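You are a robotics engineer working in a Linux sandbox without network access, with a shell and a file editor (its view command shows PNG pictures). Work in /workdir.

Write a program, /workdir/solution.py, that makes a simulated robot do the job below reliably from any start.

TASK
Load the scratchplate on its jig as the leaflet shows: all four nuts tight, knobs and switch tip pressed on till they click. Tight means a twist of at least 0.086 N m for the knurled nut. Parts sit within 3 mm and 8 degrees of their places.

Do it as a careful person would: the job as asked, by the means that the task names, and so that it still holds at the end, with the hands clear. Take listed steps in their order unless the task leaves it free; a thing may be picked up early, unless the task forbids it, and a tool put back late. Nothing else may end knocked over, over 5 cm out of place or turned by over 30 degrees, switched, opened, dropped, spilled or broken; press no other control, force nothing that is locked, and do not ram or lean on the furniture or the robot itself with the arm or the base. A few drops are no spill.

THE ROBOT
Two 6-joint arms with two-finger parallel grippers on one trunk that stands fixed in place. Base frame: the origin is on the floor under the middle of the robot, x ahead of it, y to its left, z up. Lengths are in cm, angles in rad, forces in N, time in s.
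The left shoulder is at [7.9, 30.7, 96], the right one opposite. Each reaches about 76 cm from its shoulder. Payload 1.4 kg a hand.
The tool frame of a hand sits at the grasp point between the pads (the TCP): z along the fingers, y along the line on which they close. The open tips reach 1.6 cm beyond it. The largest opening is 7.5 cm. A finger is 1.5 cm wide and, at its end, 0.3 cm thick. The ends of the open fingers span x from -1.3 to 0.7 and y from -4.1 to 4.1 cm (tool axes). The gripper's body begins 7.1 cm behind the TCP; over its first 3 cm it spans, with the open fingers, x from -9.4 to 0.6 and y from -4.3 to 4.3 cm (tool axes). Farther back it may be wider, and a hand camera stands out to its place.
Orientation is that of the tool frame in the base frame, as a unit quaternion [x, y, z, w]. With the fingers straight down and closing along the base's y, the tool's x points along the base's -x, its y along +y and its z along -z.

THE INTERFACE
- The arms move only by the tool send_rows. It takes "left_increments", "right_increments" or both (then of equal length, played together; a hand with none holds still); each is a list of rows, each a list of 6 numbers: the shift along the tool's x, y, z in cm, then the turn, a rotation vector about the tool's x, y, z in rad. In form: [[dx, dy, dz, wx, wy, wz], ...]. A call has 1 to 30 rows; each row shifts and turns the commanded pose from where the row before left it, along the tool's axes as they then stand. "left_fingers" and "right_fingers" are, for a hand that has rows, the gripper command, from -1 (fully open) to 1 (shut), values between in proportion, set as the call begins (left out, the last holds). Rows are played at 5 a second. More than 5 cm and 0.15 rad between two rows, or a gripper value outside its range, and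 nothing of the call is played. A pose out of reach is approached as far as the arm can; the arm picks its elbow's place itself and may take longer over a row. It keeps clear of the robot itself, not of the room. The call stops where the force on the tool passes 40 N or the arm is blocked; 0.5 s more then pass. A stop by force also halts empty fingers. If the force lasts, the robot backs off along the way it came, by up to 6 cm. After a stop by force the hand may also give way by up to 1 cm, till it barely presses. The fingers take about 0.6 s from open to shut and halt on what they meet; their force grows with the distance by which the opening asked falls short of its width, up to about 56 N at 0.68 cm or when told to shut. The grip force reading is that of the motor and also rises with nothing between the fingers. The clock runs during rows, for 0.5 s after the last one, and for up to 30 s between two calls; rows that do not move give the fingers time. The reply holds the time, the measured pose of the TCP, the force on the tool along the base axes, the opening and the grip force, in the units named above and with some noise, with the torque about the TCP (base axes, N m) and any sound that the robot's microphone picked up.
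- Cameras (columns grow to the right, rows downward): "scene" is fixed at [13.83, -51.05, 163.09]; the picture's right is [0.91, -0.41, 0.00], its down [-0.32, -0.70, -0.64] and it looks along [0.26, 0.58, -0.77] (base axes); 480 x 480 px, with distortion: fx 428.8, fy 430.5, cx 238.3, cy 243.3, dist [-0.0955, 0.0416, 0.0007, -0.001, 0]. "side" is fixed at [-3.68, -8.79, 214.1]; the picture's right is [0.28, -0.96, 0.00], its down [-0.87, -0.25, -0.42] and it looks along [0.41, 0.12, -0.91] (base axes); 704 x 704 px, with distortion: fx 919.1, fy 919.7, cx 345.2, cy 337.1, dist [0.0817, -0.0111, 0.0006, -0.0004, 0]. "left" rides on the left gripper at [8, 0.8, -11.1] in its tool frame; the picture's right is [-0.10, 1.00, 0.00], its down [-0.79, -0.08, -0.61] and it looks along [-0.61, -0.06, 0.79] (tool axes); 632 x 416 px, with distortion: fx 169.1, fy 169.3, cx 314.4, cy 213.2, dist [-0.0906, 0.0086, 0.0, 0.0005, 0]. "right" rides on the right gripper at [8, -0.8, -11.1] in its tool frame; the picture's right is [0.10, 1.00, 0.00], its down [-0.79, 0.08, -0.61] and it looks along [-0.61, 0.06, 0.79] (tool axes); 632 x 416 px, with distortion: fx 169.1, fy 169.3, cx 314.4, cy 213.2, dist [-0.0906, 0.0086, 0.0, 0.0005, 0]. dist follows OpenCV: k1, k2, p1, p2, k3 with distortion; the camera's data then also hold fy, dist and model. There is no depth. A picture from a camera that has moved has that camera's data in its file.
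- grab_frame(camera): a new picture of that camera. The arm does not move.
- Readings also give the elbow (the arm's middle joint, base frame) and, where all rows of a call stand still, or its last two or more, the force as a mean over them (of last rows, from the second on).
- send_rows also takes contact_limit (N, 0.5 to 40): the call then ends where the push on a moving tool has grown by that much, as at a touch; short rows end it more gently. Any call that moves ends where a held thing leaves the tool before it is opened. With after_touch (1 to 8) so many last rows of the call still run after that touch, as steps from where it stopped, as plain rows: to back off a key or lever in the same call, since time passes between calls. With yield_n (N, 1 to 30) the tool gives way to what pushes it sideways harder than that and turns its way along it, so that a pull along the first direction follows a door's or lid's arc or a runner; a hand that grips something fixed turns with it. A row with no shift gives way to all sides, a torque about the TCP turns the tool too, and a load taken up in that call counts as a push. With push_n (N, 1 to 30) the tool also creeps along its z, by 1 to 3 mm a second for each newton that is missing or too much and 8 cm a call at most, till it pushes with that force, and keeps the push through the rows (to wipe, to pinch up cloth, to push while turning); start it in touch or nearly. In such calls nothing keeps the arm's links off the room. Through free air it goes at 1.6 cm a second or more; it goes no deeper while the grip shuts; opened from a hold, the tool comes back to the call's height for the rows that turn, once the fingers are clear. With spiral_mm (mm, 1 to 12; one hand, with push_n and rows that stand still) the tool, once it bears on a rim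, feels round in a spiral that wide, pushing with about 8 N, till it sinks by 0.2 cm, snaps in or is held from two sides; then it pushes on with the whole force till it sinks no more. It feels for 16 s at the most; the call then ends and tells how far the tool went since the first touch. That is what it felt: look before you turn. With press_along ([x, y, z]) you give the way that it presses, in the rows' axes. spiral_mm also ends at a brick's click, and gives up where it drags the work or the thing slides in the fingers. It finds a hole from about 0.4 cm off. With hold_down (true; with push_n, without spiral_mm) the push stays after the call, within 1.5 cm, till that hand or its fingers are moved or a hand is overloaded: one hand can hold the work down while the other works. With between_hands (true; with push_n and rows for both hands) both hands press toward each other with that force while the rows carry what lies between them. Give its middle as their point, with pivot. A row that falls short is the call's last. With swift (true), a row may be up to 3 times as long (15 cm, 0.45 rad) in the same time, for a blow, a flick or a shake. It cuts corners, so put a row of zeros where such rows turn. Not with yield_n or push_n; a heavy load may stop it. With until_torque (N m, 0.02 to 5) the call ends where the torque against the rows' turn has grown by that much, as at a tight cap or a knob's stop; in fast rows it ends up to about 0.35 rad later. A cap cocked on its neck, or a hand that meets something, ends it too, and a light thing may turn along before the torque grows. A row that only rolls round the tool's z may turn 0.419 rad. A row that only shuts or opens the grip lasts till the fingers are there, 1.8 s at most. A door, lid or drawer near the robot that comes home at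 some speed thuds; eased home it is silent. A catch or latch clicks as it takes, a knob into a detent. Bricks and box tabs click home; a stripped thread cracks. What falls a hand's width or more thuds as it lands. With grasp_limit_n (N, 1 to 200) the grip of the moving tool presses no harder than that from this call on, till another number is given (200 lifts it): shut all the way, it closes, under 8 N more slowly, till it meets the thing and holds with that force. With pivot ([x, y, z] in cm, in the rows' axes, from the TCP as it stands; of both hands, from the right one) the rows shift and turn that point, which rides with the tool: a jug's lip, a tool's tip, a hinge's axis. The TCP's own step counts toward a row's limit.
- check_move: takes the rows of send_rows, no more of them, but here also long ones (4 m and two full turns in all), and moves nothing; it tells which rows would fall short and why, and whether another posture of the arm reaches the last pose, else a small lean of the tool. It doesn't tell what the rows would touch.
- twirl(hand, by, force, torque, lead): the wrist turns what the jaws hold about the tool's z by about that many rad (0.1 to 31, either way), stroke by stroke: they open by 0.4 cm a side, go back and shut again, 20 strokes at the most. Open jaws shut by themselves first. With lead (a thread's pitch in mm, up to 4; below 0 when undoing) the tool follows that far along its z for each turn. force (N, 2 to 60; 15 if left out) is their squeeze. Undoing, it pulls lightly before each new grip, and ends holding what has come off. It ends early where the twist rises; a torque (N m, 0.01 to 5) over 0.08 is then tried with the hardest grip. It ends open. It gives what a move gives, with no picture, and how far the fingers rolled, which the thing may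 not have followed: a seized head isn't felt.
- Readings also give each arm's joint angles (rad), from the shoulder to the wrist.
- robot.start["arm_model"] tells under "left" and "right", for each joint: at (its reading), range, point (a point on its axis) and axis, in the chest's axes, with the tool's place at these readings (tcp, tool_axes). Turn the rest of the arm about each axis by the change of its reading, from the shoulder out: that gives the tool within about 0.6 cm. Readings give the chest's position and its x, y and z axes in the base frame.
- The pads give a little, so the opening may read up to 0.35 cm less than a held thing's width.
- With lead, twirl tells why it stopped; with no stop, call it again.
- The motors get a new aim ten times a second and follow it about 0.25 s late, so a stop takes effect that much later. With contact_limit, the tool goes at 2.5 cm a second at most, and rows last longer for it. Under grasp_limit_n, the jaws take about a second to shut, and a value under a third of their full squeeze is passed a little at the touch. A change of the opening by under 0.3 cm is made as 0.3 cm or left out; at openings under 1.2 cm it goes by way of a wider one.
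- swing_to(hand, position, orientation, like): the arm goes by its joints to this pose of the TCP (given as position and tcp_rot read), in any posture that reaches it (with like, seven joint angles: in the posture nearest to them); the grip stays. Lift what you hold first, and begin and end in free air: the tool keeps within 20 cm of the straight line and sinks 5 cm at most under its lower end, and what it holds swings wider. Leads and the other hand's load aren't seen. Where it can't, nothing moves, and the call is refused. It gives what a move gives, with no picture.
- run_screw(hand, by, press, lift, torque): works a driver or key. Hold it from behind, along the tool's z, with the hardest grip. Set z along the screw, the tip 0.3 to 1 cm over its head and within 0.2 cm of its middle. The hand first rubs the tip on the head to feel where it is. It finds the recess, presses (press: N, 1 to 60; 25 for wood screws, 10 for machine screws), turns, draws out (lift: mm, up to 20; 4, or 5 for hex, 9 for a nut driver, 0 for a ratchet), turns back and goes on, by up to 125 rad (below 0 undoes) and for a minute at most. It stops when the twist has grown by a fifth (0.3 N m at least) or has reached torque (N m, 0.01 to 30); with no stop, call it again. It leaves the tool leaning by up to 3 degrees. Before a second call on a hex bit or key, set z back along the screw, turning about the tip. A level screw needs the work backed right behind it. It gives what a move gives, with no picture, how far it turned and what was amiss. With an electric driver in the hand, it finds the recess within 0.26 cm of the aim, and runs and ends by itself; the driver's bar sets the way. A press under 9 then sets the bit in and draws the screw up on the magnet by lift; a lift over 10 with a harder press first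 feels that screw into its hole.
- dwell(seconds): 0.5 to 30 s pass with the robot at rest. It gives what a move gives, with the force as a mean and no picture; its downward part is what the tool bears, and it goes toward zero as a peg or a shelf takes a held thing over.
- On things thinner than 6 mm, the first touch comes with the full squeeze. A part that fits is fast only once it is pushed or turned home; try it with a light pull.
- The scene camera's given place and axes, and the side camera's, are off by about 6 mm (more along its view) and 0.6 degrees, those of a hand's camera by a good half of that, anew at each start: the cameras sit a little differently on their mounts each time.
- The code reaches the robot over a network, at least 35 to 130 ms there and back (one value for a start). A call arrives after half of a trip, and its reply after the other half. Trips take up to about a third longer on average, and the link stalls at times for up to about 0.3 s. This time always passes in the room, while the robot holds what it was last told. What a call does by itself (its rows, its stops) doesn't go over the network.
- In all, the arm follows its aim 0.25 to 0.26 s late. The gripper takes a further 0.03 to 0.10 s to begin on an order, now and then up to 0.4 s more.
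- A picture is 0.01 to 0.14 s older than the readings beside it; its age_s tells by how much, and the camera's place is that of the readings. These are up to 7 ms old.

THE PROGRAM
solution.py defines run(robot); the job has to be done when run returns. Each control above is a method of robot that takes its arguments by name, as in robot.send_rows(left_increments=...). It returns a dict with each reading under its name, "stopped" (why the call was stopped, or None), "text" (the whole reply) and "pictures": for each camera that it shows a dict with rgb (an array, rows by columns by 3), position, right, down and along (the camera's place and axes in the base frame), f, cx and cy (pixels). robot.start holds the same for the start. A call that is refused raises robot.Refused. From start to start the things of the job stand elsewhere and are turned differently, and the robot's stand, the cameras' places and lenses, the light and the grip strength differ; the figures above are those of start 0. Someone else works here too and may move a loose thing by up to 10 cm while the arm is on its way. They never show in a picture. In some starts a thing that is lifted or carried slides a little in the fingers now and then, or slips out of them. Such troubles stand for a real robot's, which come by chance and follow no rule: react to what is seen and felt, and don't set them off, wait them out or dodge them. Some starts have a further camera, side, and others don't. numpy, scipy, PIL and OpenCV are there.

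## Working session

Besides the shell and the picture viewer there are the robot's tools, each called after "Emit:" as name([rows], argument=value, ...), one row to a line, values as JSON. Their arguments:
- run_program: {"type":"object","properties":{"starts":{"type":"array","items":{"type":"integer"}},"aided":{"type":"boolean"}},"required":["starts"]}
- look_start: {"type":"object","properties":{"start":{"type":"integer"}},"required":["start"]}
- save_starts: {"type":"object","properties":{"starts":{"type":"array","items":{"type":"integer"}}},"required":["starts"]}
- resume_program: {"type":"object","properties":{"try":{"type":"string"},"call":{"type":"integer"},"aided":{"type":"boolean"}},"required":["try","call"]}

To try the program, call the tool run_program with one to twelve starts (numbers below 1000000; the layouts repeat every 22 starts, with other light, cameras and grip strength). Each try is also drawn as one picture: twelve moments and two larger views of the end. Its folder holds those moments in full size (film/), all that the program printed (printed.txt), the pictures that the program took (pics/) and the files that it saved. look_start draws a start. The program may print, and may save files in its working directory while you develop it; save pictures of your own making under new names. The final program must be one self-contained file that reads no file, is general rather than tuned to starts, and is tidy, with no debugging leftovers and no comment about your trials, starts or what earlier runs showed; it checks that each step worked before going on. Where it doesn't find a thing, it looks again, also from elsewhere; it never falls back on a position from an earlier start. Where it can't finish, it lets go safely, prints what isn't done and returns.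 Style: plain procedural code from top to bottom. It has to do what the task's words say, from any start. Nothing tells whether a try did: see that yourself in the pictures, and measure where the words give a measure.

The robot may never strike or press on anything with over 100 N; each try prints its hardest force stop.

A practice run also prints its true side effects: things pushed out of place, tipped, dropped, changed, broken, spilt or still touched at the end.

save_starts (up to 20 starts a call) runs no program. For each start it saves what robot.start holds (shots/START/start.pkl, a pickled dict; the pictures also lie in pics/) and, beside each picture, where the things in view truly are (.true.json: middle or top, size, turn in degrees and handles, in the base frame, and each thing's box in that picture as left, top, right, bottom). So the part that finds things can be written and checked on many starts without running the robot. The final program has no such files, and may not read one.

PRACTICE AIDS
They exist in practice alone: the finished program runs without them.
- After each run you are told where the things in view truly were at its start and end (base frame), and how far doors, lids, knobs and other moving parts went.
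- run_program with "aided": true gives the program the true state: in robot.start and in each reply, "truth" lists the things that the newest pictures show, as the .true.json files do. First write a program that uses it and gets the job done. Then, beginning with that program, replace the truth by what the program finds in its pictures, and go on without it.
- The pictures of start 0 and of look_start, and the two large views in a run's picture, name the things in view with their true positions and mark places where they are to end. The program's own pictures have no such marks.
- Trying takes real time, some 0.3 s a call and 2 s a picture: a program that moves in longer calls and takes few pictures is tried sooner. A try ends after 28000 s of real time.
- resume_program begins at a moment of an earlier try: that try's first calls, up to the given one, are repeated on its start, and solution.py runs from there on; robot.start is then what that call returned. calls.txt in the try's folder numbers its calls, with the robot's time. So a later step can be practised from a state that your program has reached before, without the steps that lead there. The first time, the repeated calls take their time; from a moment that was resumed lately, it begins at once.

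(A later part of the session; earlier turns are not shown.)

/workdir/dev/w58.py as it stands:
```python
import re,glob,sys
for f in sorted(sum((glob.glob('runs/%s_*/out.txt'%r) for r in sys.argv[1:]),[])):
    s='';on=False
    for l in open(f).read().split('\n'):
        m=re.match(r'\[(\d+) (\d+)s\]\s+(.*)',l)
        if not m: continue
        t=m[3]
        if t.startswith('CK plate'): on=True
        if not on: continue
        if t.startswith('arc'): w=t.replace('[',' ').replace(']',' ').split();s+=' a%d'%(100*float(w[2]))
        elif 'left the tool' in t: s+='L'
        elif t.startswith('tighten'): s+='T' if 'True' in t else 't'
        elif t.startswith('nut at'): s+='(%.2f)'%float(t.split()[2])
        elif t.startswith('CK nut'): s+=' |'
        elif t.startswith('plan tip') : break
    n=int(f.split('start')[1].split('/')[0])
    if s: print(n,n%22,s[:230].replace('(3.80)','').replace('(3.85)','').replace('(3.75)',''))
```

```bash
cd /workdir && ls && ls runs | tail -5 && wc -l src/* && python3 dev/w58.py 040 | tail -20
```

```text
__pycache__
build.sh
dev
final.sh
pics
runs
shots
solution.py
src
start0
v
038_start207
038_start208
038_start209
039_start204
040_start204
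   368 src/a_core.py
   330 src/b_see.py
   650 src/c_parts.py
   538 src/d_plan.py
   447 src/e_hands.py
   202 src/f_job.py
   176 src/g_fasten.py
    38 src/h_run.py
  2749 total
```

```bash
cd /workdir && cat src/a_core.py | head -c 29000
```

```text
"""Load a scratchplate on its jig with two soft arms and their hand cameras.

Lengths are in cm. Poses are 4 x 4 matrices. The bench frame has its origin on
the bench top under the middle of the jig, x toward the pickup slots, y to the
left, z up. Each arm calibrates itself against the jig from its own pictures.
"""
import cv2
import numpy as np
from scipy.spatial import ConvexHull
from scipy.spatial.transform import Rotation

rad = np.radians
SIDE = {"left": 1, "right": -1}
BENCH_HEIGHT = 74.0
JIG_TOP = 2.6
FULL_OPENING = 7.5
TIP_CORNER = np.array([0.6, 0.0, 1.6])
FOREARM = np.hypot(24.5, 6.0)
FOREARM_ANGLE = np.arctan2(6.0, 24.5)

state = {}


class Trouble(Exception):
    """A step did not work out."""


class Dropped(Trouble):
    """The held part has left the fingers."""


class Blocked(Trouble):
    """The arm could not go where it was to go."""


# ---------------------------------------------------------------- geometry

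def turn(axis, angle):
    """Pose that turns about one axis; angle may be an array."""
    angle = np.asarray(angle, float)
    pose = np.zeros(angle.shape + (4, 4))
    i, j = (axis + 1) % 3, (axis + 2) % 3
    pose[..., 3, 3] = pose[..., axis, axis] = 1
    pose[..., i, i] = pose[..., j, j] = np.cos(angle)
    pose[..., j, i] = np.sin(angle)
    pose[..., i, j] = -np.sin(angle)
    return pose


def shift(x, y=None, z=0.0):
    """Pose that shifts by three numbers, by a vector or by an array of vectors."""
    way = np.asarray(x, float) if y is None else np.stack(np.broadcast_arrays(x, y, z), -1)
    pose = np.zeros(way.shape[:-1] + (4, 4)) + np.eye(4)
    pose[..., :3, 3] = way
    return pose


def flat(x, y, yaw, z=0.0):
    return shift(x, y, z) @ turn(2, yaw)


def to_pose(six):
    pose = shift(six[:3])
    pose[:3, :3] = cv2.Rodrigues(np.array(six[3:6], float))[0]
    return pose


def to_six(pose):
    return np.concatenate([pose[..., :3, 3], Rotation.from_matrix(pose[..., :3, :3]).as_rotvec()], -1)


def inv(pose):
    return np.linalg.inv(pose)


def apply(pose, points):
    """Points moved by a pose, or one point moved by an array of poses."""
    if pose.ndim > 2:
        return pose[..., :3, :3] @ np.asarray(points, float) + pose[..., :3, 3]
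    return np.asarray(points, float) @ pose[:3, :3].T + pose[:3, 3]


def wrap(angle, period=2 * np.pi):
    return (angle + period / 2) % period - period / 2


def yaw_of(pose):
    return np.arctan2(pose[..., 1, 0], pose[..., 0, 0])


def norm(vector):
    return float(np.linalg.norm(vector))


def jacobian(function, x, step=1e-5):
    value = function(x)
    return value, np.stack([(function(x + step * e) - value) / step for e in np.eye(len(x))], -1)


DOWN = turn(1, np.pi).round()


def hand_pose(corner, heading, lean, bank=0.0):
    """Tool pose with the fingers' lower corner at a point, leaning out along a heading."""
    return shift(corner) @ turn(2, heading) @ turn(1, -lean) @ turn(0, bank) @ DOWN @ shift(-TIP_CORNER)


def hand_angles(pose):
    heading, pitch, bank = Rotation.from_matrix((pose @ DOWN)[:3, :3]).as_euler("ZYX")
    return np.array([heading, -pitch, bank])


def corner_of(pose):
    return apply(pose, TIP_CORNER)


# -------------------------------------------------------------- kinematics

LINKS = [(shift(0, 0, 0), 2, 0.0), (shift(2, 0, 0), 1, 0.0), (shift(0, 0, 26.4), 1, -np.pi / 2),
         (shift(24.5, 0, 6), 1, -np.pi / 2), (shift(0, 0, -7.4), 0, 0.0), (shift(0, 0, 0), 2, 0.0)]
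WRIST = np.array([-4.4, 0, -16.63])
FLANGE = shift(WRIST) @ DOWN
CAMERA_MOUNT = {"left": to_pose([8.054, 0.787, -11.067, -0.4963, -0.5480, 1.6015]),
                "right": to_pose([8.035, -0.799, -11.053, -0.5338, -0.4840, 1.4154])}

# Arm errors: base (6), joint offsets (6), sag of the pitch joints (3), tool (6).
ERROR_SPREAD = np.array([1.5, 1.5, 1.0, 0.006, 0.006, 0.02, 0.015, 0.015, 0.015, 0.035, 0.035, 0.035,
                         0.01, 0.01, 0.01, 0.1, 0.1, 0.1, 0.005, 0.005, 0.005])


def forward(hand, joints):
    pose = shift(6, 30 * SIDE[hand], 96)
    for i, (link, axis, zero) in enumerate(LINKS):
        pose = pose @ link @ turn(axis, joints[..., i] + zero)
    return pose @ FLANGE


def inverse(hand, pose):
    """Joint angles for read poses, and by how much the arm is too short for them."""
    x, y, z = np.moveaxis(apply(pose, WRIST) - [6, 30 * SIDE[hand], 96], -1, 0)
    azimuth = np.arctan2(y, x)
    local = turn(2, -azimuth) @ pose
    swing = np.arcsin(np.clip(local[..., 1, 2], -1, 1))
    pitch = np.arctan2(local[..., 0, 2], -local[..., 2, 2])
    roll = yaw_of(turn(0, -swing) @ turn(1, pitch) @ local @ DOWN)
    out, up = np.hypot(x, y) - 2 - 7.4 * np.sin(pitch), z + 7.4 * np.cos(pitch)
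    span = np.hypot(out, up)
    bend = np.arccos(np.clip((span ** 2 - 26.4 ** 2 - FOREARM ** 2) / (2 * 26.4 * FOREARM), -1, 1))
    shoulder = np.pi / 2 - np.arctan2(up, out) - np.arctan2(FOREARM * np.sin(bend), 26.4 + FOREARM * np.cos(bend))
    elbow = bend + FOREARM_ANGLE
    return np.stack([azimuth, shoulder, elbow, np.pi - shoulder - elbow - pitch, swing, roll], -1), span - 26.4 - FOREARM


def correction(hand, joints, errors):
    """What lies between the read tool pose and the true one, in the tool frame."""
    pitches = np.cumsum(joints[..., 1:4], -1)
    hand_load = np.sin(pitches[..., 2])
    forearm_load = np.sin(pitches[..., 1] - FOREARM_ANGLE) + 0.35 * hand_load
    bent = joints + errors[6:12]
    bent[..., 1:4] += errors[12:15] * np.stack(
        [np.sin(pitches[..., 0]) + 0.6 * forearm_load, forearm_load, hand_load], -1)
    return inv(forward(hand, joints)) @ forward(hand, bent) @ to_pose(errors[15:21])


def true_pose(hand, read):
    """Bench pose of the tool for a read pose."""
    arm = state[hand]
    base = inv(state["bench"] @ to_pose(arm["errors"][:6]))
    return base @ read @ correction(hand, inverse(hand, read)[0], arm["errors"]) @ arm["drift"]


def read_pose(hand, pose):
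    """The pose that the arm has to read for the tool to be at a bench pose."""
    arm = state[hand]
    wanted = read = state["bench"] @ to_pose(arm["errors"][:6]) @ pose @ inv(arm["drift"])
    for _ in range(3):
        read = wanted @ inv(correction(hand, inverse(hand, read)[0], arm["errors"]))
    return read


def slack(hand, read):
    """Room left to the nearest limit of the arm, in rad; below zero is out of reach."""
    joints, short = inverse(hand, read)
    _, shoulder, elbow, pitch, swing, roll = np.moveaxis(joints, -1, 0)
    return np.min([elbow - 0.52 - 0.05 * np.maximum(short, 0), 2.85 - elbow, shoulder + 0.7, 1.50 - abs(pitch),
                   1.45 - abs(swing), 2.03 - abs(roll)], 0)


def calibrate(hand):
    """Fit the arm's errors to all camera poses that were measured against the jig."""
    arm = state[hand]
    sights = arm["sights"][:12] + arm["sights"][12:][-60:]
    reads, cameras, weights = (np.array(column) for column in zip(*sights))
    joints = np.array([inverse(hand, read)[0] for read in reads])
    seen = inv(cameras)

    def misses(errors):
        tool = inv(state["bench"] @ to_pose(errors[:6])) @ reads @ correction(hand, joints, errors)
        return np.einsum("nij,nj->ni", weights, to_six(seen @ tool @ arm["mount"]))

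    for _ in range(3):
        miss, slope = jacobian(misses, arm["errors"])
        trust = 1 / np.sqrt(1 + (miss ** 2).sum(1) / 20) if len(sights) > 3 else np.ones(len(sights))
        rows = (slope * trust[:, None, None]).reshape(-1, len(ERROR_SPREAD))
        arm["errors"] = arm["errors"] - np.linalg.solve(
            rows.T @ rows + np.diag(ERROR_SPREAD ** -2),
            rows.T @ (miss * trust[:, None]).ravel() + arm["errors"] / ERROR_SPREAD ** 2)


# ------------------------------------------------------------------ motion

SHAKE = np.array([0.004, 0.004, -0.007, 0.008, 0.009, 0.009])
LEAD_LIMIT = np.array([2.0, 2.0, 2.0, 0.08, 0.08, 0.08])
STIFFNESS = np.array([32000, 32000, 32000, 4000, 4000, 4000])  # of the joints, in N cm per rad


def reading(hand, name):
    return state["reply"][hand + "_" + name]


def measured(hand):
    pose = shift(reading(hand, "position"))
    pose[:3, :3] = Rotation.from_quat(reading(hand, "tcp_rot")).as_matrix()
    return pose


def where(hand):
    """Bench pose of the tool, by the readings."""
    return true_pose(hand, measured(hand))


def play(hand, reads, opening=None, **options):
    """Send the tool through a list of read poses; False if it was stopped."""
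    arm = state[hand]
    if opening is not None:
        options[hand + "_fingers"] = float(np.clip(1 - 2 * opening / FULL_OPENING, -1, 1))
    for first in range(0, len(reads), 30):
        rows = []
        for read in reads[first:first + 30]:
            row = to_six(inv(arm["command"]) @ read)
            rows.append([*row[:3].round(2).tolist(), *row[3:].round(4).tolist()])  # as the robot rounds them
            arm["command"] = arm["command"] @ to_pose(rows[-1])
        state["reply"] = state["robot"].send_rows(**{hand + "_increments": rows}, **options)
        state["heard"] += [line for line in state["reply"]["text"].split("\n") if "heard" in line]
        if state["reply"]["stopped"] or "out of reach" in state["reply"]["text"]:
            arm.update(command=measured(hand), aim=where(hand), lead=np.zeros(6), doubt=2.0)
            if arm["held"] and "left the tool" in state["reply"]["text"]:
                raise Dropped(hand)
            return False
    return True


def between(start, end, step):
    """Tool poses from one to another, the fingertips going straight."""
    a, b = corner_of(start), corner_of(end)
    angles, change = hand_angles(start), wrap(hand_angles(end) - hand_angles(start))
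    count = int(np.ceil(max(norm(b - a) / step, norm(change) / 0.12, 1)))
    shares = np.arange(1, count + 1)[:, None] / count
    return list(hand_pose(a + (b - a) * shares, *(angles + change * shares).T))


def fine_steps(hand, start, reads):
    """The same path with no row longer than the robot allows, and slower where the arm is nearly stretched."""
    path = []
    for read in reads:
        six, elbows = to_six(inv(start) @ read), inverse(hand, np.array([start, read]))[0][:, 2]
        bending = abs(elbows[1] - elbows[0]) / np.interp(elbows.min(), (0.6, 1.3), (0.03, 0.15))
        count = int(np.ceil(max(norm(six[:3]) / 4.5, norm(six[3:]) / 0.145, bending, 1)))
        path += [start @ to_pose(six * k / count) for k in range(1, count)] + [read]
        start = read
    return path


def shaken(hand, read, count=6, size=0.8):
    """A dying shake of all joints, which frees them from their friction."""
    joints = inverse(hand, read)[0]
    rest = inv(forward(hand, joints)) @ read
    return [forward(hand, joints + SHAKE * share * (-1) ** k) @ rest
            for k, share in enumerate(np.linspace(size, 0.15, count))] + [read]


def commands(hand, poses):
    """What the arm has to be told for the tool to come to rest at bench poses."""
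    arm = state[hand]
    reads = read_pose(hand, np.array(poses))
    if slack(hand, reads).min() < min(-0.12, slack(hand, arm["command"]) - 0.05):
        raise Blocked("a pose is out of reach")
    return shift(arm["lead"][:3]) @ reads @ to_pose([0, 0, 0, *arm["lead"][3:]])


def move(hand, *poses, step=3.0, wait=0, shake=0, rest=0, **options):
    """Move through bench poses. step is the way per row; wait, shake and rest are rows before and after."""
    arm = state[hand]
    path, last = [], arm["aim"]
    for pose in poses:
        path += between(last, pose, step)
        last = pose
    reads = fine_steps(hand, arm["command"], commands(hand, path))
    way = norm(corner_of(last) - corner_of(arm["aim"])) + 10 * norm(wrap(hand_angles(last) - hand_angles(arm["aim"])))
    if shake:
        reads += shaken(hand, reads[-1], shake)
    arm.update(aim=last, hurried=not shake and rest < 3 and way > 1, doubt=arm["doubt"] + 0.03 + (way / 8) ** 2)
    return play(hand, [arm["command"]] * wait + reads + reads[-1:] * rest, **options)


def give(hand, read):
    """How the joints give way to one newton from below at the fingertips, and by how much these then rise."""
    levers = jacobian(lambda joints: corner_of(forward(hand, joints))[2], inverse(hand, read)[0])[1]
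    return levers / STIFFNESS, levers @ (levers / STIFFNESS)


def pressing(hand, reads, depths):
    """Commands that lie some depths beyond read poses, in the way that makes the soft arm press straight down."""
    joints, ways = inverse(hand, reads)[0], np.array([np.divide(*give(hand, read)) for read in reads])
    return reads @ inv(forward(hand, joints)) @ forward(hand, joints - np.reshape(depths, (-1, 1)) * ways)


def glide(hand, poses, depths=0.0, shake=0.8):
    """Go through bench poses, one a row, with the joints kept loose; with depths the tool presses down there."""
    arm = state[hand]
    reads = pressing(hand, commands(hand, poses), depths)
    loose = [shaken(hand, read, 1, shake * (-1) ** k)[0] for k, read in enumerate(reads)]
    arm["aim"], arm["hurried"] = poses[-1], False
    return play(hand, fine_steps(hand, arm["command"], loose + shaken(hand, reads[-1], 3, 0.7 * shake)))


def lag(hand):
    """By how much the tool falls short of its aim: a shift in base axes and a turn in its own."""
    wanted, got = read_pose(hand, state[hand]["aim"]), measured(hand)
    return np.concatenate([wanted[:3, 3] - got[:3, 3], to_six(inv(got) @ wanted)[3:]])


def learn(hand, most=1.0):
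    """Add the lag of a tool in free air to the lead of its commands. Each move ends with some scatter, so average."""
    arm = state[hand]
    gain = min(most, arm["doubt"] / (arm["doubt"] + 1))
    arm["lead"] = np.clip(arm["lead"] + gain * lag(hand), -LEAD_LIMIT, LEAD_LIMIT)
    arm["doubt"] = gain


def settle(hand, *poses, within=0.1, tries=3, **options):
    """Move through poses in free air, and try the last one again till the readings agree with it."""
    for _ in range(tries):
        if not move(hand, *poses, shake=4, **options):
            return False
        miss = lag(hand)
        learn(hand)
        if norm(miss[:3] * [1, 1, 0.6]) < within and norm(miss[3:]) < within / 6:
            break
        poses, options = poses[-1:], {}
    return True


def fingers(hand, opening, force=200.0, rows=3):
    """Set the opening; at zero the fingers shut with the given force. Returns the opening read."""
    play(hand, [state[hand]["command"]] * rows, opening, grasp_limit_n=float(force))
    return reading(hand, "gripper_width")


def begin(robot):
    state.clear()
    state.update(robot=robot, reply=robot.start, heard=[], bench=shift(0, 0, BENCH_HEIGHT), parts=[], wall=np.inf,
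                 ground=0.0)
    for hand in SIDE:
        state[hand] = dict(errors=np.zeros(len(ERROR_SPREAD)), drift=np.eye(4), command=measured(hand), lead=np.zeros(6),
                           doubt=9.0, mount=CAMERA_MOUNT[hand], sights=[], finger_edges=[], hurried=False, held=None,
                           parked=False, practised=False, barred=[])
        state[hand]["aim"] = where(hand)
```

```bash
cd /workdir && cat src/e_hands.py
```

```text
# ------------------------------------------------------------------ survey

LOOKOUTS = {"left": [(-8, 6), (-19, 9), (-19, -6), (-19, -22), (-19, -38), (-6, -32), (-4, -14)],
            "right": [(-14, -20), (-6, -22), (-6, -38), (-20, -40), (-20, -26)]}


def lookout(hand, spot, height=13.0):
    """A pose within reach that has the hand's camera as nearly as may be over a spot."""
    heading = outward(hand, spot)
    back, lean = (grid.ravel() for grid in np.meshgrid(np.arange(0, 40, 2.0), (-0.3, -0.15, 0, 0.15, 0.3), indexing="ij"))
    poses = hand_pose((0, 0, height), heading, lean)
    way = np.array(spot) - np.outer(back, [np.cos(heading), np.sin(heading)]) - apply(poses, (8, 0, -11))[:, :2]
    poses = shift(*way.T) @ poses
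    return poses[np.argmax(arm_room(hand, poses) > 0.1)]


def vantage(hand, point, bearing):
    """A free pose from which the hand's camera sees a point closely and slantwise from a bearing, or None."""
    heading, lean, slant, distance = (grid.ravel() for grid in np.meshgrid(
        np.arange(24) * np.pi / 12, np.arange(-0.3, 1.0, 0.15), (0.6, 0.75, 0.9), (13.0, 15.0, 17.0, 20.0, 23.0), indexing="ij"))
    way = np.stack([np.cos(bearing) * np.cos(slant), np.sin(bearing) * np.cos(slant), np.sin(slant)], -1)
    cameras = hand_pose((0, 0, 0), heading, lean) @ state[hand]["mount"]
    cameras[:, :3, 3] = point + way * distance[:, None]
    poses, (right, down, along) = cameras @ inv(state[hand]["mount"]), apply(inv(cameras), point).T
    framed = (abs(right) < 1.45 * along) & (down > -0.95 * along) & (down < 0.25 * abs(right) - 0.12 * along)
    maps = height_maps()
    scores = merit(hand, raised(poses, -0.7), FULL_OPENING, maps) - 0.25 * distance - 2 * slant
    scores[~framed | (clearance(raised(poses, -0.8), FULL_OPENING, maps) < 3)] = -np.inf
    return poses[np.argmax(scores)] if np.isfinite(scores.max()) else None


def take_turn(hand):
    """Get the other arm out of the way. The right one is calibrated when it is first needed."""
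    park("right" if hand == "left" else "left")
    if hand == "right" and not state[hand]["practised"]:
        state[hand]["practised"] = True
        look_round(hand, LOOKOUTS[hand][:2])
        practise(hand)


def view_from(hand, pose, opening=FULL_OPENING):
    """A list with the view from a pose; it is empty if the arm does not get there."""
    try:
        travel(hand, pose, opening, settled=False)
    except Blocked:
        back_off()
        return []
    return [look(hand)]


def look_round(hand, spots, height=13.0):
    """Views from over some spots."""
    take_turn(hand)
    return [view for spot in spots for view in view_from(hand, lookout(hand, spot, height))]


def practise(hand):
    """Views of the jig in varied postures, which teach the arm its errors."""
    views = []
    for corner, heading, opening in (((-2, -4, 8), -0.5, 5.0), ((2, 4, 8), 0.4, 3.5), ((-12, -8, 9), 0.7, 7.5),
                                     ((-14, 2, 9), -0.9, 6.0), ((-16, -14, 9), 1.3, 7.5)):
        pose = easiest(hand, corner, heading)
        if arm_room(hand, pose[None])[0] > 0.1:
            views += view_from(hand, pose, opening)
    return views


def of_kind(kind, placed=None):
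    return [part for part in state["parts"] if part["kind"] == kind and placed in (None, part["placed"])]


def add_missing(views, least, region=BENCH_REGION):
    """Add the parts that the views show and that are not known yet; True if none is missing then."""
    for kind, count in COUNTS.items():
        missing = count - len(of_kind(kind))
        if missing:
            state["parts"] += [part for score, part in identify(views, kind, state["parts"], region)[:missing] if score > least]
    return all(len(of_kind(kind)) == count for kind, count in COUNTS.items())


def survey():
    """Find the jig, calibrate the left arm on it, and find the parts and the room round them."""
    park("right")
    find_jig()
    look("left")
    views = look_round("left", LOOKOUTS["left"]) + practise("left")
    if not add_missing(views, 1.25):
        views += look_round("left", [(2, 10), (4, -16), (-14, 14)], 10.0) + look_round("right", LOOKOUTS["right"])
        add_missing(views, 0.9)
    map_room(views)


def views_round(point):
    """Close views of a point from two sides."""
    views = []
    for hand in SIDE:
        for aside in (0.8, -0.8, 0.0, 1.5, -1.5, 2.4, -2.4):
            pose = vantage(hand, point, outward(hand, point) + np.pi + aside) if len(views) < 2 else None
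            if pose is not None:
                take_turn(hand)
                views += view_from(hand, pose)
    return views


def check_places(part, views, checked, bias):
    """Look closely at the likeliest places of a part; add to the checked ones how well it fits there, and in what pose."""
    kind, near, fits = part["kind"], part["pose"][:2, 3], []

    def fitted(views, point):
        fit, pose = fit_stance(views, kind, point, surroundings(dict(pose=shift(point))), bias)
        return fit - np.interp(norm(point[:2] - near), (12, 25), (0, 0.15)), pose

    for point in blots(views, kind, near, 5):
        fits.append(fitted(nearest_views(views, shift(point), 3), point))
        note("  blot", centre_of(kind, fits[-1][1]), fits[-1][0], fits[-1][1][2, 2])
    for fit, pose in sorted(fits, key=lambda one: -one[0])[:3]:
        point = centre_of(kind, pose)
        if fit > 0.45 and all(norm(point - centre_of(kind, other)) > 1.0 for _, other in checked):
            state["parts"].append(dict(kind=kind, pose=pose, placed=False))
            close = views_round(point)
            state["parts"].pop()
            fit, pose = fitted(close + nearest_views(views, pose, 3 - len(close)), point)
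            checked.append((fit * bool(close), right_way_up(close, kind, pose) if kind in HOLES and bias < 0.3 else pose))
            note("  close", centre_of(kind, pose), fit, checked[-1][1][2, 2], len(close), tr(dict(kind=kind, pose=pose)))
            if fit > 0.9:
                return


def seek(part, fallen=False):
    """Look for a part that is not where it was thought to be: near there first, then all over the bench."""
    state["parts"] = [one for one in state["parts"] if one is not part]
    kind, (x, y), views, checked = part["kind"], part["pose"][:2, 3], [], []
    bias = 0.04 if fallen or not upright(part) else 0.3
    for hand, spots, least in (("left", [(max(x - 6, -24), min(y + 3, 9)), (max(x - 8, -24), y - 8)], 0.7),
                               ("left", LOOKOUTS["left"], 0.55), ("right", LOOKOUTS["right"], 0.45)):
        views += look_round(hand, spots)
        found = [] if kind in COATS and kind != "nut" else [
            (score / 2, one["pose"]) for score, one in identify(views, kind, state["parts"], BENCH_REGION)[:1]]
        if kind == "plate":
            guesses = [raised(resting(kind, *place), 1.0) for _, *place in candidates(views, kind, BENCH_REGION, 2)]
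            found = [(fit + 0.15, pose) for pose, fit in (fallen_plate(views[-6:], guess) for guess in guesses)]
        if kind in COATS and not (found and found[0][0] > least and not fallen):
            check_places(part, views, checked, bias)
        fit, pose = max(found + checked, key=lambda one: one[0], default=(0, None))
        if fit > least:
            part.update(pose=pose, views=[])
            state["parts"].append(part)
            return
    raise Trouble("the %s was not found" % kind)


def inspect_tip(tip):
    """Find from two sides how the switch tip lies or stands, and which of its ends is open; False if that fails."""
    tip["views"] = []
    for _ in range(3):
        middle, axis = apply(tip["pose"], (0, 0, 0.78)), tip["pose"][:3, 2]
        along = np.arctan2(axis[1], axis[0]) if abs(axis[2]) < 0.8 else outward("left", middle) + 0.75 * np.pi
        views, ends = [], []
        for hand, quarters in (("left", (0, 2)), ("right", (0, 2)), ("left", (1, 3)), ("right", (1, 3))):
            for quarter in quarters if hand == "left" or not ends or quarters[0] else ():
                pose = vantage(hand, middle, along + quarter * np.pi / 2) if len(views) < 2 else None
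                if pose is not None and quarter not in ends:
                    take_turn(hand)
                    views += view_from(hand, pose)
                    ends = (ends + [quarter])[:len(views)]
        if len(views) < 2:
            seek(tip)
            return False
        tip["pose"], miss = fit_tip(views, tip["pose"])
        middle, axis = apply(tip["pose"], (0, 0, 0.78)), tip["pose"][:3, 2]
        rays = [view["pose"][:3, 3] - middle for view in views]
        end_on = [hollowness(view, middle, axis, 1.56, 0.84) for view, ray in zip(views, rays) if abs(ray @ axis) > 0.48 * norm(ray)]
        note("tip", ends, miss, apply(tip["pose"], (0, 0, 0.78)), axis, end_on)
        if miss < 0.3 and end_on:
            if sum(end * (hollow - 0.085) for hollow, end in end_on) > 0:
                tip["pose"] = tip["pose"] @ shift(0, 0, 1.56) @ turn(0, np.pi)
            tip["views"] = views
            return True
        if miss > 0.6:
            seek(tip)
    return False


# ---------------------------------------------------------- pick and place

SQUEEZE = {"cap": 20, "pickup": 30, "plate": 55, "nut": 30, "switch": 30}


def height_of(part):
    return points_of(part["kind"], part["pose"])[:, 2].max()


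def surroundings(part):
    """The solids that may hide a part."""
    near = [one for one in state["parts"] if norm(one["pose"][:2, 3] - part["pose"][:2, 3]) < 16]
    return solids(near, part) + [JIG_BODY["planes"]]


def level_frame(tool, point):
    """Level axes at a point, with y along the line on which the fingers close."""
    return flat(point[0], point[1], np.arctan2(tool[1, 1], tool[0, 1]) - np.pi / 2, point[2])


def between_pads(view):
    return level_frame(view["tool"], apply(view["tool"], (0, 0, 1)))


def find_again(part, view):
    """Correct a loose part's pose by a close view; False if the part has to be planned for anew."""
    kind, before = part["kind"], part["pose"]
    if kind == "tip":
        found, miss = fit_tip(part["views"] + [view] * 3, before)
        seen = miss < 0.35 and found[:3, 2] @ before[:3, 2] > 0.9
        note("  tip", miss, to_six(inv(before) @ found))
    else:
        found, edges, colours = pin_down([view], kind, before, 0.7, surroundings(part))
        seen = edges > 0.45 if kind == "plate" else edges + colours > 0.6
        note("  fit", edges, colours, to_six(inv(before) @ found), agree())
    part["doubted"] = not seen and not part.get("doubted")
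    if part["doubted"]:
        inspect_tip(part) if kind == "tip" else seek(part, "home" in part or "misses" in part)
    if not seen:
        return not part["doubted"]
    part["pose"] = found
    return norm(found[:3, 3] - before[:3, 3]) < 0.5


def pick(part, plan):
    """Take a part as planned. False if it stood elsewhere or was missed; its pose is then found anew."""
    hand, kind = plan["hand"], part["kind"]
    take_turn(hand)
    tool = part["pose"] @ plan["approach"]
    above = height_of(part) + 0.9 - corner_of(tool)[2]
    travel(hand, raised(tool, above), plan["opening"])
    note("pick", kind, hand, hand_angles(tool))
    if not find_again(part, look(hand)):
        return False
    found = part["pose"]
    tool = found @ plan["approach"]
    move(hand, raised(tool, above - 0.3), tool, step=0.7, shake=6)
    blocked = lag(hand)[2] < -0.3
    width = 0.0 if blocked else fingers(hand, 0, SQUEEZE.get(kind, 45))
    note("  lag", lag(hand), "width", width, plan["width"], reading(hand, "finger_force"), tr(part))
    crosswise = kind == "switch" and upright(part) and min(width, plan["width"]) > 1.35 and (width > 1.59) != (plan["width"] > 1.6)
    if crosswise or not -0.45 < width - plan["width"] < 0.2:
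        fingers(hand, plan["opening"])
        move(hand, raised(tool, above))
        part.update(pose=found @ turn(2, crosswise * np.pi / 2), views=[], misses=part.get("misses", 0) + 1)
        if part["misses"] % 2 == 0 and not crosswise:
            seek(part, True)
        if blocked and part["misses"] > 1:
            raise barring(hand, tool, "the hand was held up on its way down")
        return False
    state[hand]["held"] = part
    if kind == "nut" and 1.0 < found[2, 3] < 2.0:
        state["parts"].append(dict(kind="peg", pose=shift(*found[:2, 3]), placed=True))
    part.update(grip=inv(where(hand)) @ found, planned=inv(plan["grip"]), width=width, placed=False, views=[], home=found)
    view = look(hand, steady=False)
    guess = view["tool"] @ inv(plan["grip"])
    if np.allclose(plan["grip"][:3, :3], plan["approach"][:3, :3]):
        guess = raised(guess, found[2, 3] - guess[2, 3])
        guess[:3, :3] = found[:3, :3]
        along = level_frame(view["tool"], found[:3, 3])[:3, 0]
        guess[:3, 3] += along * ((found[:3, 3] - guess[:3, 3]) @ along)
    if kind != "tip":
        spread = np.array([0.15, 0.04, 0.03, 0.005, 0.01, 0.04 * (kind not in ROUND)])
        guess = fit_pose([view], SHAPES[kind], guess, spread, surroundings(part), between_pads(view))[0]
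    part["grip"] = inv(view["tool"]) @ guess
    note("  held", to_six(part["grip"] @ plan["grip"]), agree())
    carry(hand, view["tool"])
    points = shown_edges(view, SHAPES[kind], part["pose"], surroundings(part))[:, 0]
    part["looks"] = (points, grain_round(view, part["pose"][None], points)) if len(points) > 10 else None
    return True


def familiarity(view, part, poses):
    """For each of some poses: how much a view shows the held part there as it looked when it was taken."""
    if part["looks"] is None:
        return np.zeros(len(poses))
    points, grain = part["looks"]
    return (grain_round(view, poses, points) * grain).sum((1, 2, 3)) / ((grain ** 2).sum() + 1)


def slid(hand, view):
    """Find the held part's place in the fingers anew; True if it has slid too far to be put in like that."""
    part = state[hand]["held"]
    if reading(hand, "gripper_width") < min(part["width"] - 0.4, 0.3):
        raise Dropped(hand)
    shape, others, frame = SHAPES[part["kind"]], surroundings(part), between_pads(view)
    if part["kind"] == "plate":
        before, (part["pose"], fit) = part["pose"], fit_plate([view], part["pose"], frame)
        part["grip"] = inv(view["tool"]) @ part["pose"]
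        note("  plate slid?", fit, to_six(inv(before) @ part["pose"]), tr(part))
        return fit < 0.4 or norm(to_six(inv(before) @ part["pose"]) * [1, 1, 1, 5, 5, 5]) > 0.9
    sinkings = np.arange(0, 0.6, 0.04)
    scores = familiarity(view, part, raised(part["pose"], -sinkings))
    if scores.max() > max(0.6, scores[0] + 0.03):
        part["pose"] = raised(part["pose"], -sinkings[np.argmax(scores)])
        part["grip"] = inv(view["tool"]) @ part["pose"]
    x, z = (grid.ravel() for grid in np.meshgrid(np.linspace(-0.24, 0.24, 5), np.linspace(-0.24, 0.24, 5)))

    def search(forth, up, pitch):
        poses = frame @ shift(forth + x, 0, up + z) @ turn(1, pitch) @ inv(frame) @ part["pose"]
        scores = (familiarity(view, part, poses) + (part["kind"] != "tip") * edge_scores([view], shape, poses, others)
                  - 0.12 * abs(forth + x) - 0.04 * abs(up + z) - 0.2 * abs(pitch))
        return poses[np.argmax(scores)], scores.max()

    before = search(0, 0, 0)[1]
    found, after = max((search(forth, up, pitch) for forth in (-1.2, -0.6, 0, 0.6, 1.2) for up in (-1.2, -0.6, 0, 0.6)
                        for pitch in (-0.45, -0.3, -0.18, -0.09, 0, 0.09, 0.18, 0.3, 0.45)), key=lambda fit: fit[1])
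    note("  slid?", scores[0], scores.max(), sinkings[np.argmax(scores)], before, after, to_six(inv(frame) @ found @ inv(part["pose"]) @ frame)[::2], part["pose"][:3, 3], tr(part))
    if after < before + 0.18:
        return False
    part.update(pose=found, grip=inv(view["tool"]) @ found)
    return True


def misfit(part, target):
    """How far a part is from a target sideways, and how far it is turned."""
    off = to_six(inv(target) @ part["pose"])
    return norm(off[:2]), abs(off[5]) * (part["kind"] not in ROUND)


def align(hand, target, within=0.07):
    """Bring the held part to a pose in free air, by the picture."""
    part = state[hand]["held"]
    for _ in range(3):
        settle(hand, target @ inv(part["grip"]), within=0.06, tries=2)
        look(hand)
        note("  align", to_six(inv(target) @ part["pose"]), agree())
        aside, turned = misfit(part, target)
        if aside < within and turned < 0.01:
            break


def descend(hand, pose, wiggle=0.04):
    """Go slowly down to a pose, circling a little on the way."""
    start = state[hand]["aim"]
    way = to_six(inv(start) @ pose)
    count = 3 + int(6 * norm(way[:3]))
    path = [shift(wiggle * np.cos(k), wiggle * np.sin(k)) @ start @ to_pose(way * k / count) for k in range(1, count)]
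    return glide(hand, path + [pose])


def let_go(hand, gap=0.3):
    """Take the pressure off, open a little and go up clear of the part."""
    part = state[hand]["held"]
    move(hand, where(hand), shake=4)
    fingers(hand, part["width"] + 0.2 + 2 * gap)
    state[hand]["held"] = None
    here = state[hand]["aim"]
    move(hand, raised(here, height_of(part) + 0.9 - corner_of(here)[2]), step=0.8, rest=1)


def set_down(hand, pose):
    """Let the held part down at a pose on the bench."""
    part = state[hand]["held"]
    kind = part["kind"]
    travel(hand, raised(pose, 0.6) @ inv(part["grip"]))
    if slid(hand, look(hand)):
        descend(hand, raised(state[hand]["aim"], points_of(kind, pose)[:, 2].min() - points_of(kind, part["pose"])[:, 2].min() - 0.15))
    else:
        descend(hand, raised(pose, -0.1) @ inv(part["grip"]))
    carry(hand, where(hand))
    let_go(hand)
    middle = points_of(kind, part["pose"]).mean(0)
    if pose[2, 2] > 0.8:
        pose = flat(0, 0, yaw_of(pose), REST_HEIGHTS[kind] if kind == "plate" else support(middle))
    part["pose"] = shift(*(middle - points_of(kind, pose).mean(0))[:2]) @ pose


def put_aside(hand):
    """Put the held part down to take it anew: on a bare place, or else where it was taken from."""
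    part = state[hand]["held"]
    kind, maps, home = part["kind"], height_maps(part), part["home"]
    level = grounded(kind, shift(*-home[:2, 3]) @ home, 0.3 * (kind == "nut"))
    poses = np.vstack([home[None]] + ([] if kind == "plate" else free_places(kind, level, maps)))
    tools = poses @ inv(part["planned"])
    angles = np.array([hand_angles(tool)[0] - outward(hand, tool[:3, 3]) for tool in tools])
    scores = merit(hand, tools, part["width"] + 0.8, maps) - 0.04 * np.linalg.norm(poses[:, :2, 3] - HANDY, axis=1)
    scores[0] = -20
    set_down(hand, poses[np.argmax(scores - 0.3 * abs(wrap(angles)))])


def stroke(part, plan):
    """Set the shut fingers on a part, drag it or tip it over as planned, and look where it has got to."""
    hand, path = plan["hand"], np.vstack([np.zeros((3, 3)), plan["path"]])
    take_turn(hand)
    travel(hand, raised(part["pose"] @ plan["approach"], 1.3), 0.0)
    note("stroke", part["kind"], hand, hand_angles(state[hand]["aim"]), path[-1], tr(part))
    if find_again(part, look(hand)):
        tool, part["drags"] = part["pose"] @ plan["approach"], part.get("drags", 0) + 1
        settle(hand, raised(tool, 0.6), within=0.08)
        depth = min(0.2 + 0.2 * part["drags"], 0.4 if part["kind"] == "tip" else 0.8)
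        glide(hand, shift(path) @ tool, np.minimum(0.15 * np.arange(len(path)), depth), 0.5)
        note("  stroked", lag(hand)[:3])
        move(hand, raised(state[hand]["aim"], 2.0 - path[-1, 2]), step=0.6)
        part["pose"] = shift(*path[-1, :2]) @ part["pose"]
        seek(part)
        note("  now", centre_of(part["kind"], part["pose"]), part["pose"][:3, 2], tr(part))


def bring(part, target, put):
    """Take a part to its place, where put(hand, target) fits it, and cope with what goes wrong on the way."""
    stuck = 0
    for hand in SIDE:
        state[hand]["barred"] = []
    for _ in range(18):
        try:
            for hand in SIDE:
                if state[hand]["held"]:
                    put_aside(hand)
            if not any(one is part for one in state["parts"]):
                seek(part, True)
            made_out = part["kind"] != "tip" or part["views"] or inspect_tip(part)
            plan = plan_next(part, target) if made_out else plan_drag(part)
            note("plan", part["kind"], plan.get("hand"), plan.get("final"), plan["merit"])
            if not np.isfinite(plan["merit"]):
                stuck += 1
                if stuck > 2:
                    raise Trouble("no way was found to take the " + part["kind"])
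                for hand in SIDE:
                    state[hand]["barred"] = []
                seek(part)
            elif "path" in plan:
                stroke(part, plan)
            elif not pick(part, plan):
                continue
            elif not plan["final"]:
                set_down(plan["hand"], plan["target"])
                if part["kind"] in COATS and part["home"][2, 2] < 0.8:
                    seek(part, True)
            elif put(plan["hand"], plan["target"]):
                part["placed"] = True
                return
        except Dropped as dropped:
            hand = dropped.args[0]
            carry(hand, where(hand))
            note("DROPPED", part["kind"], part["pose"][:3, 3], tr(part))
            state[hand]["held"] = None
            state["parts"] = [one for one in state["parts"] if one is not part]
        except Blocked as blocked:
            note("BLOCKED", blocked)
            back_off()
    raise Trouble("the %s could not be put in its place" % part["kind"])
```

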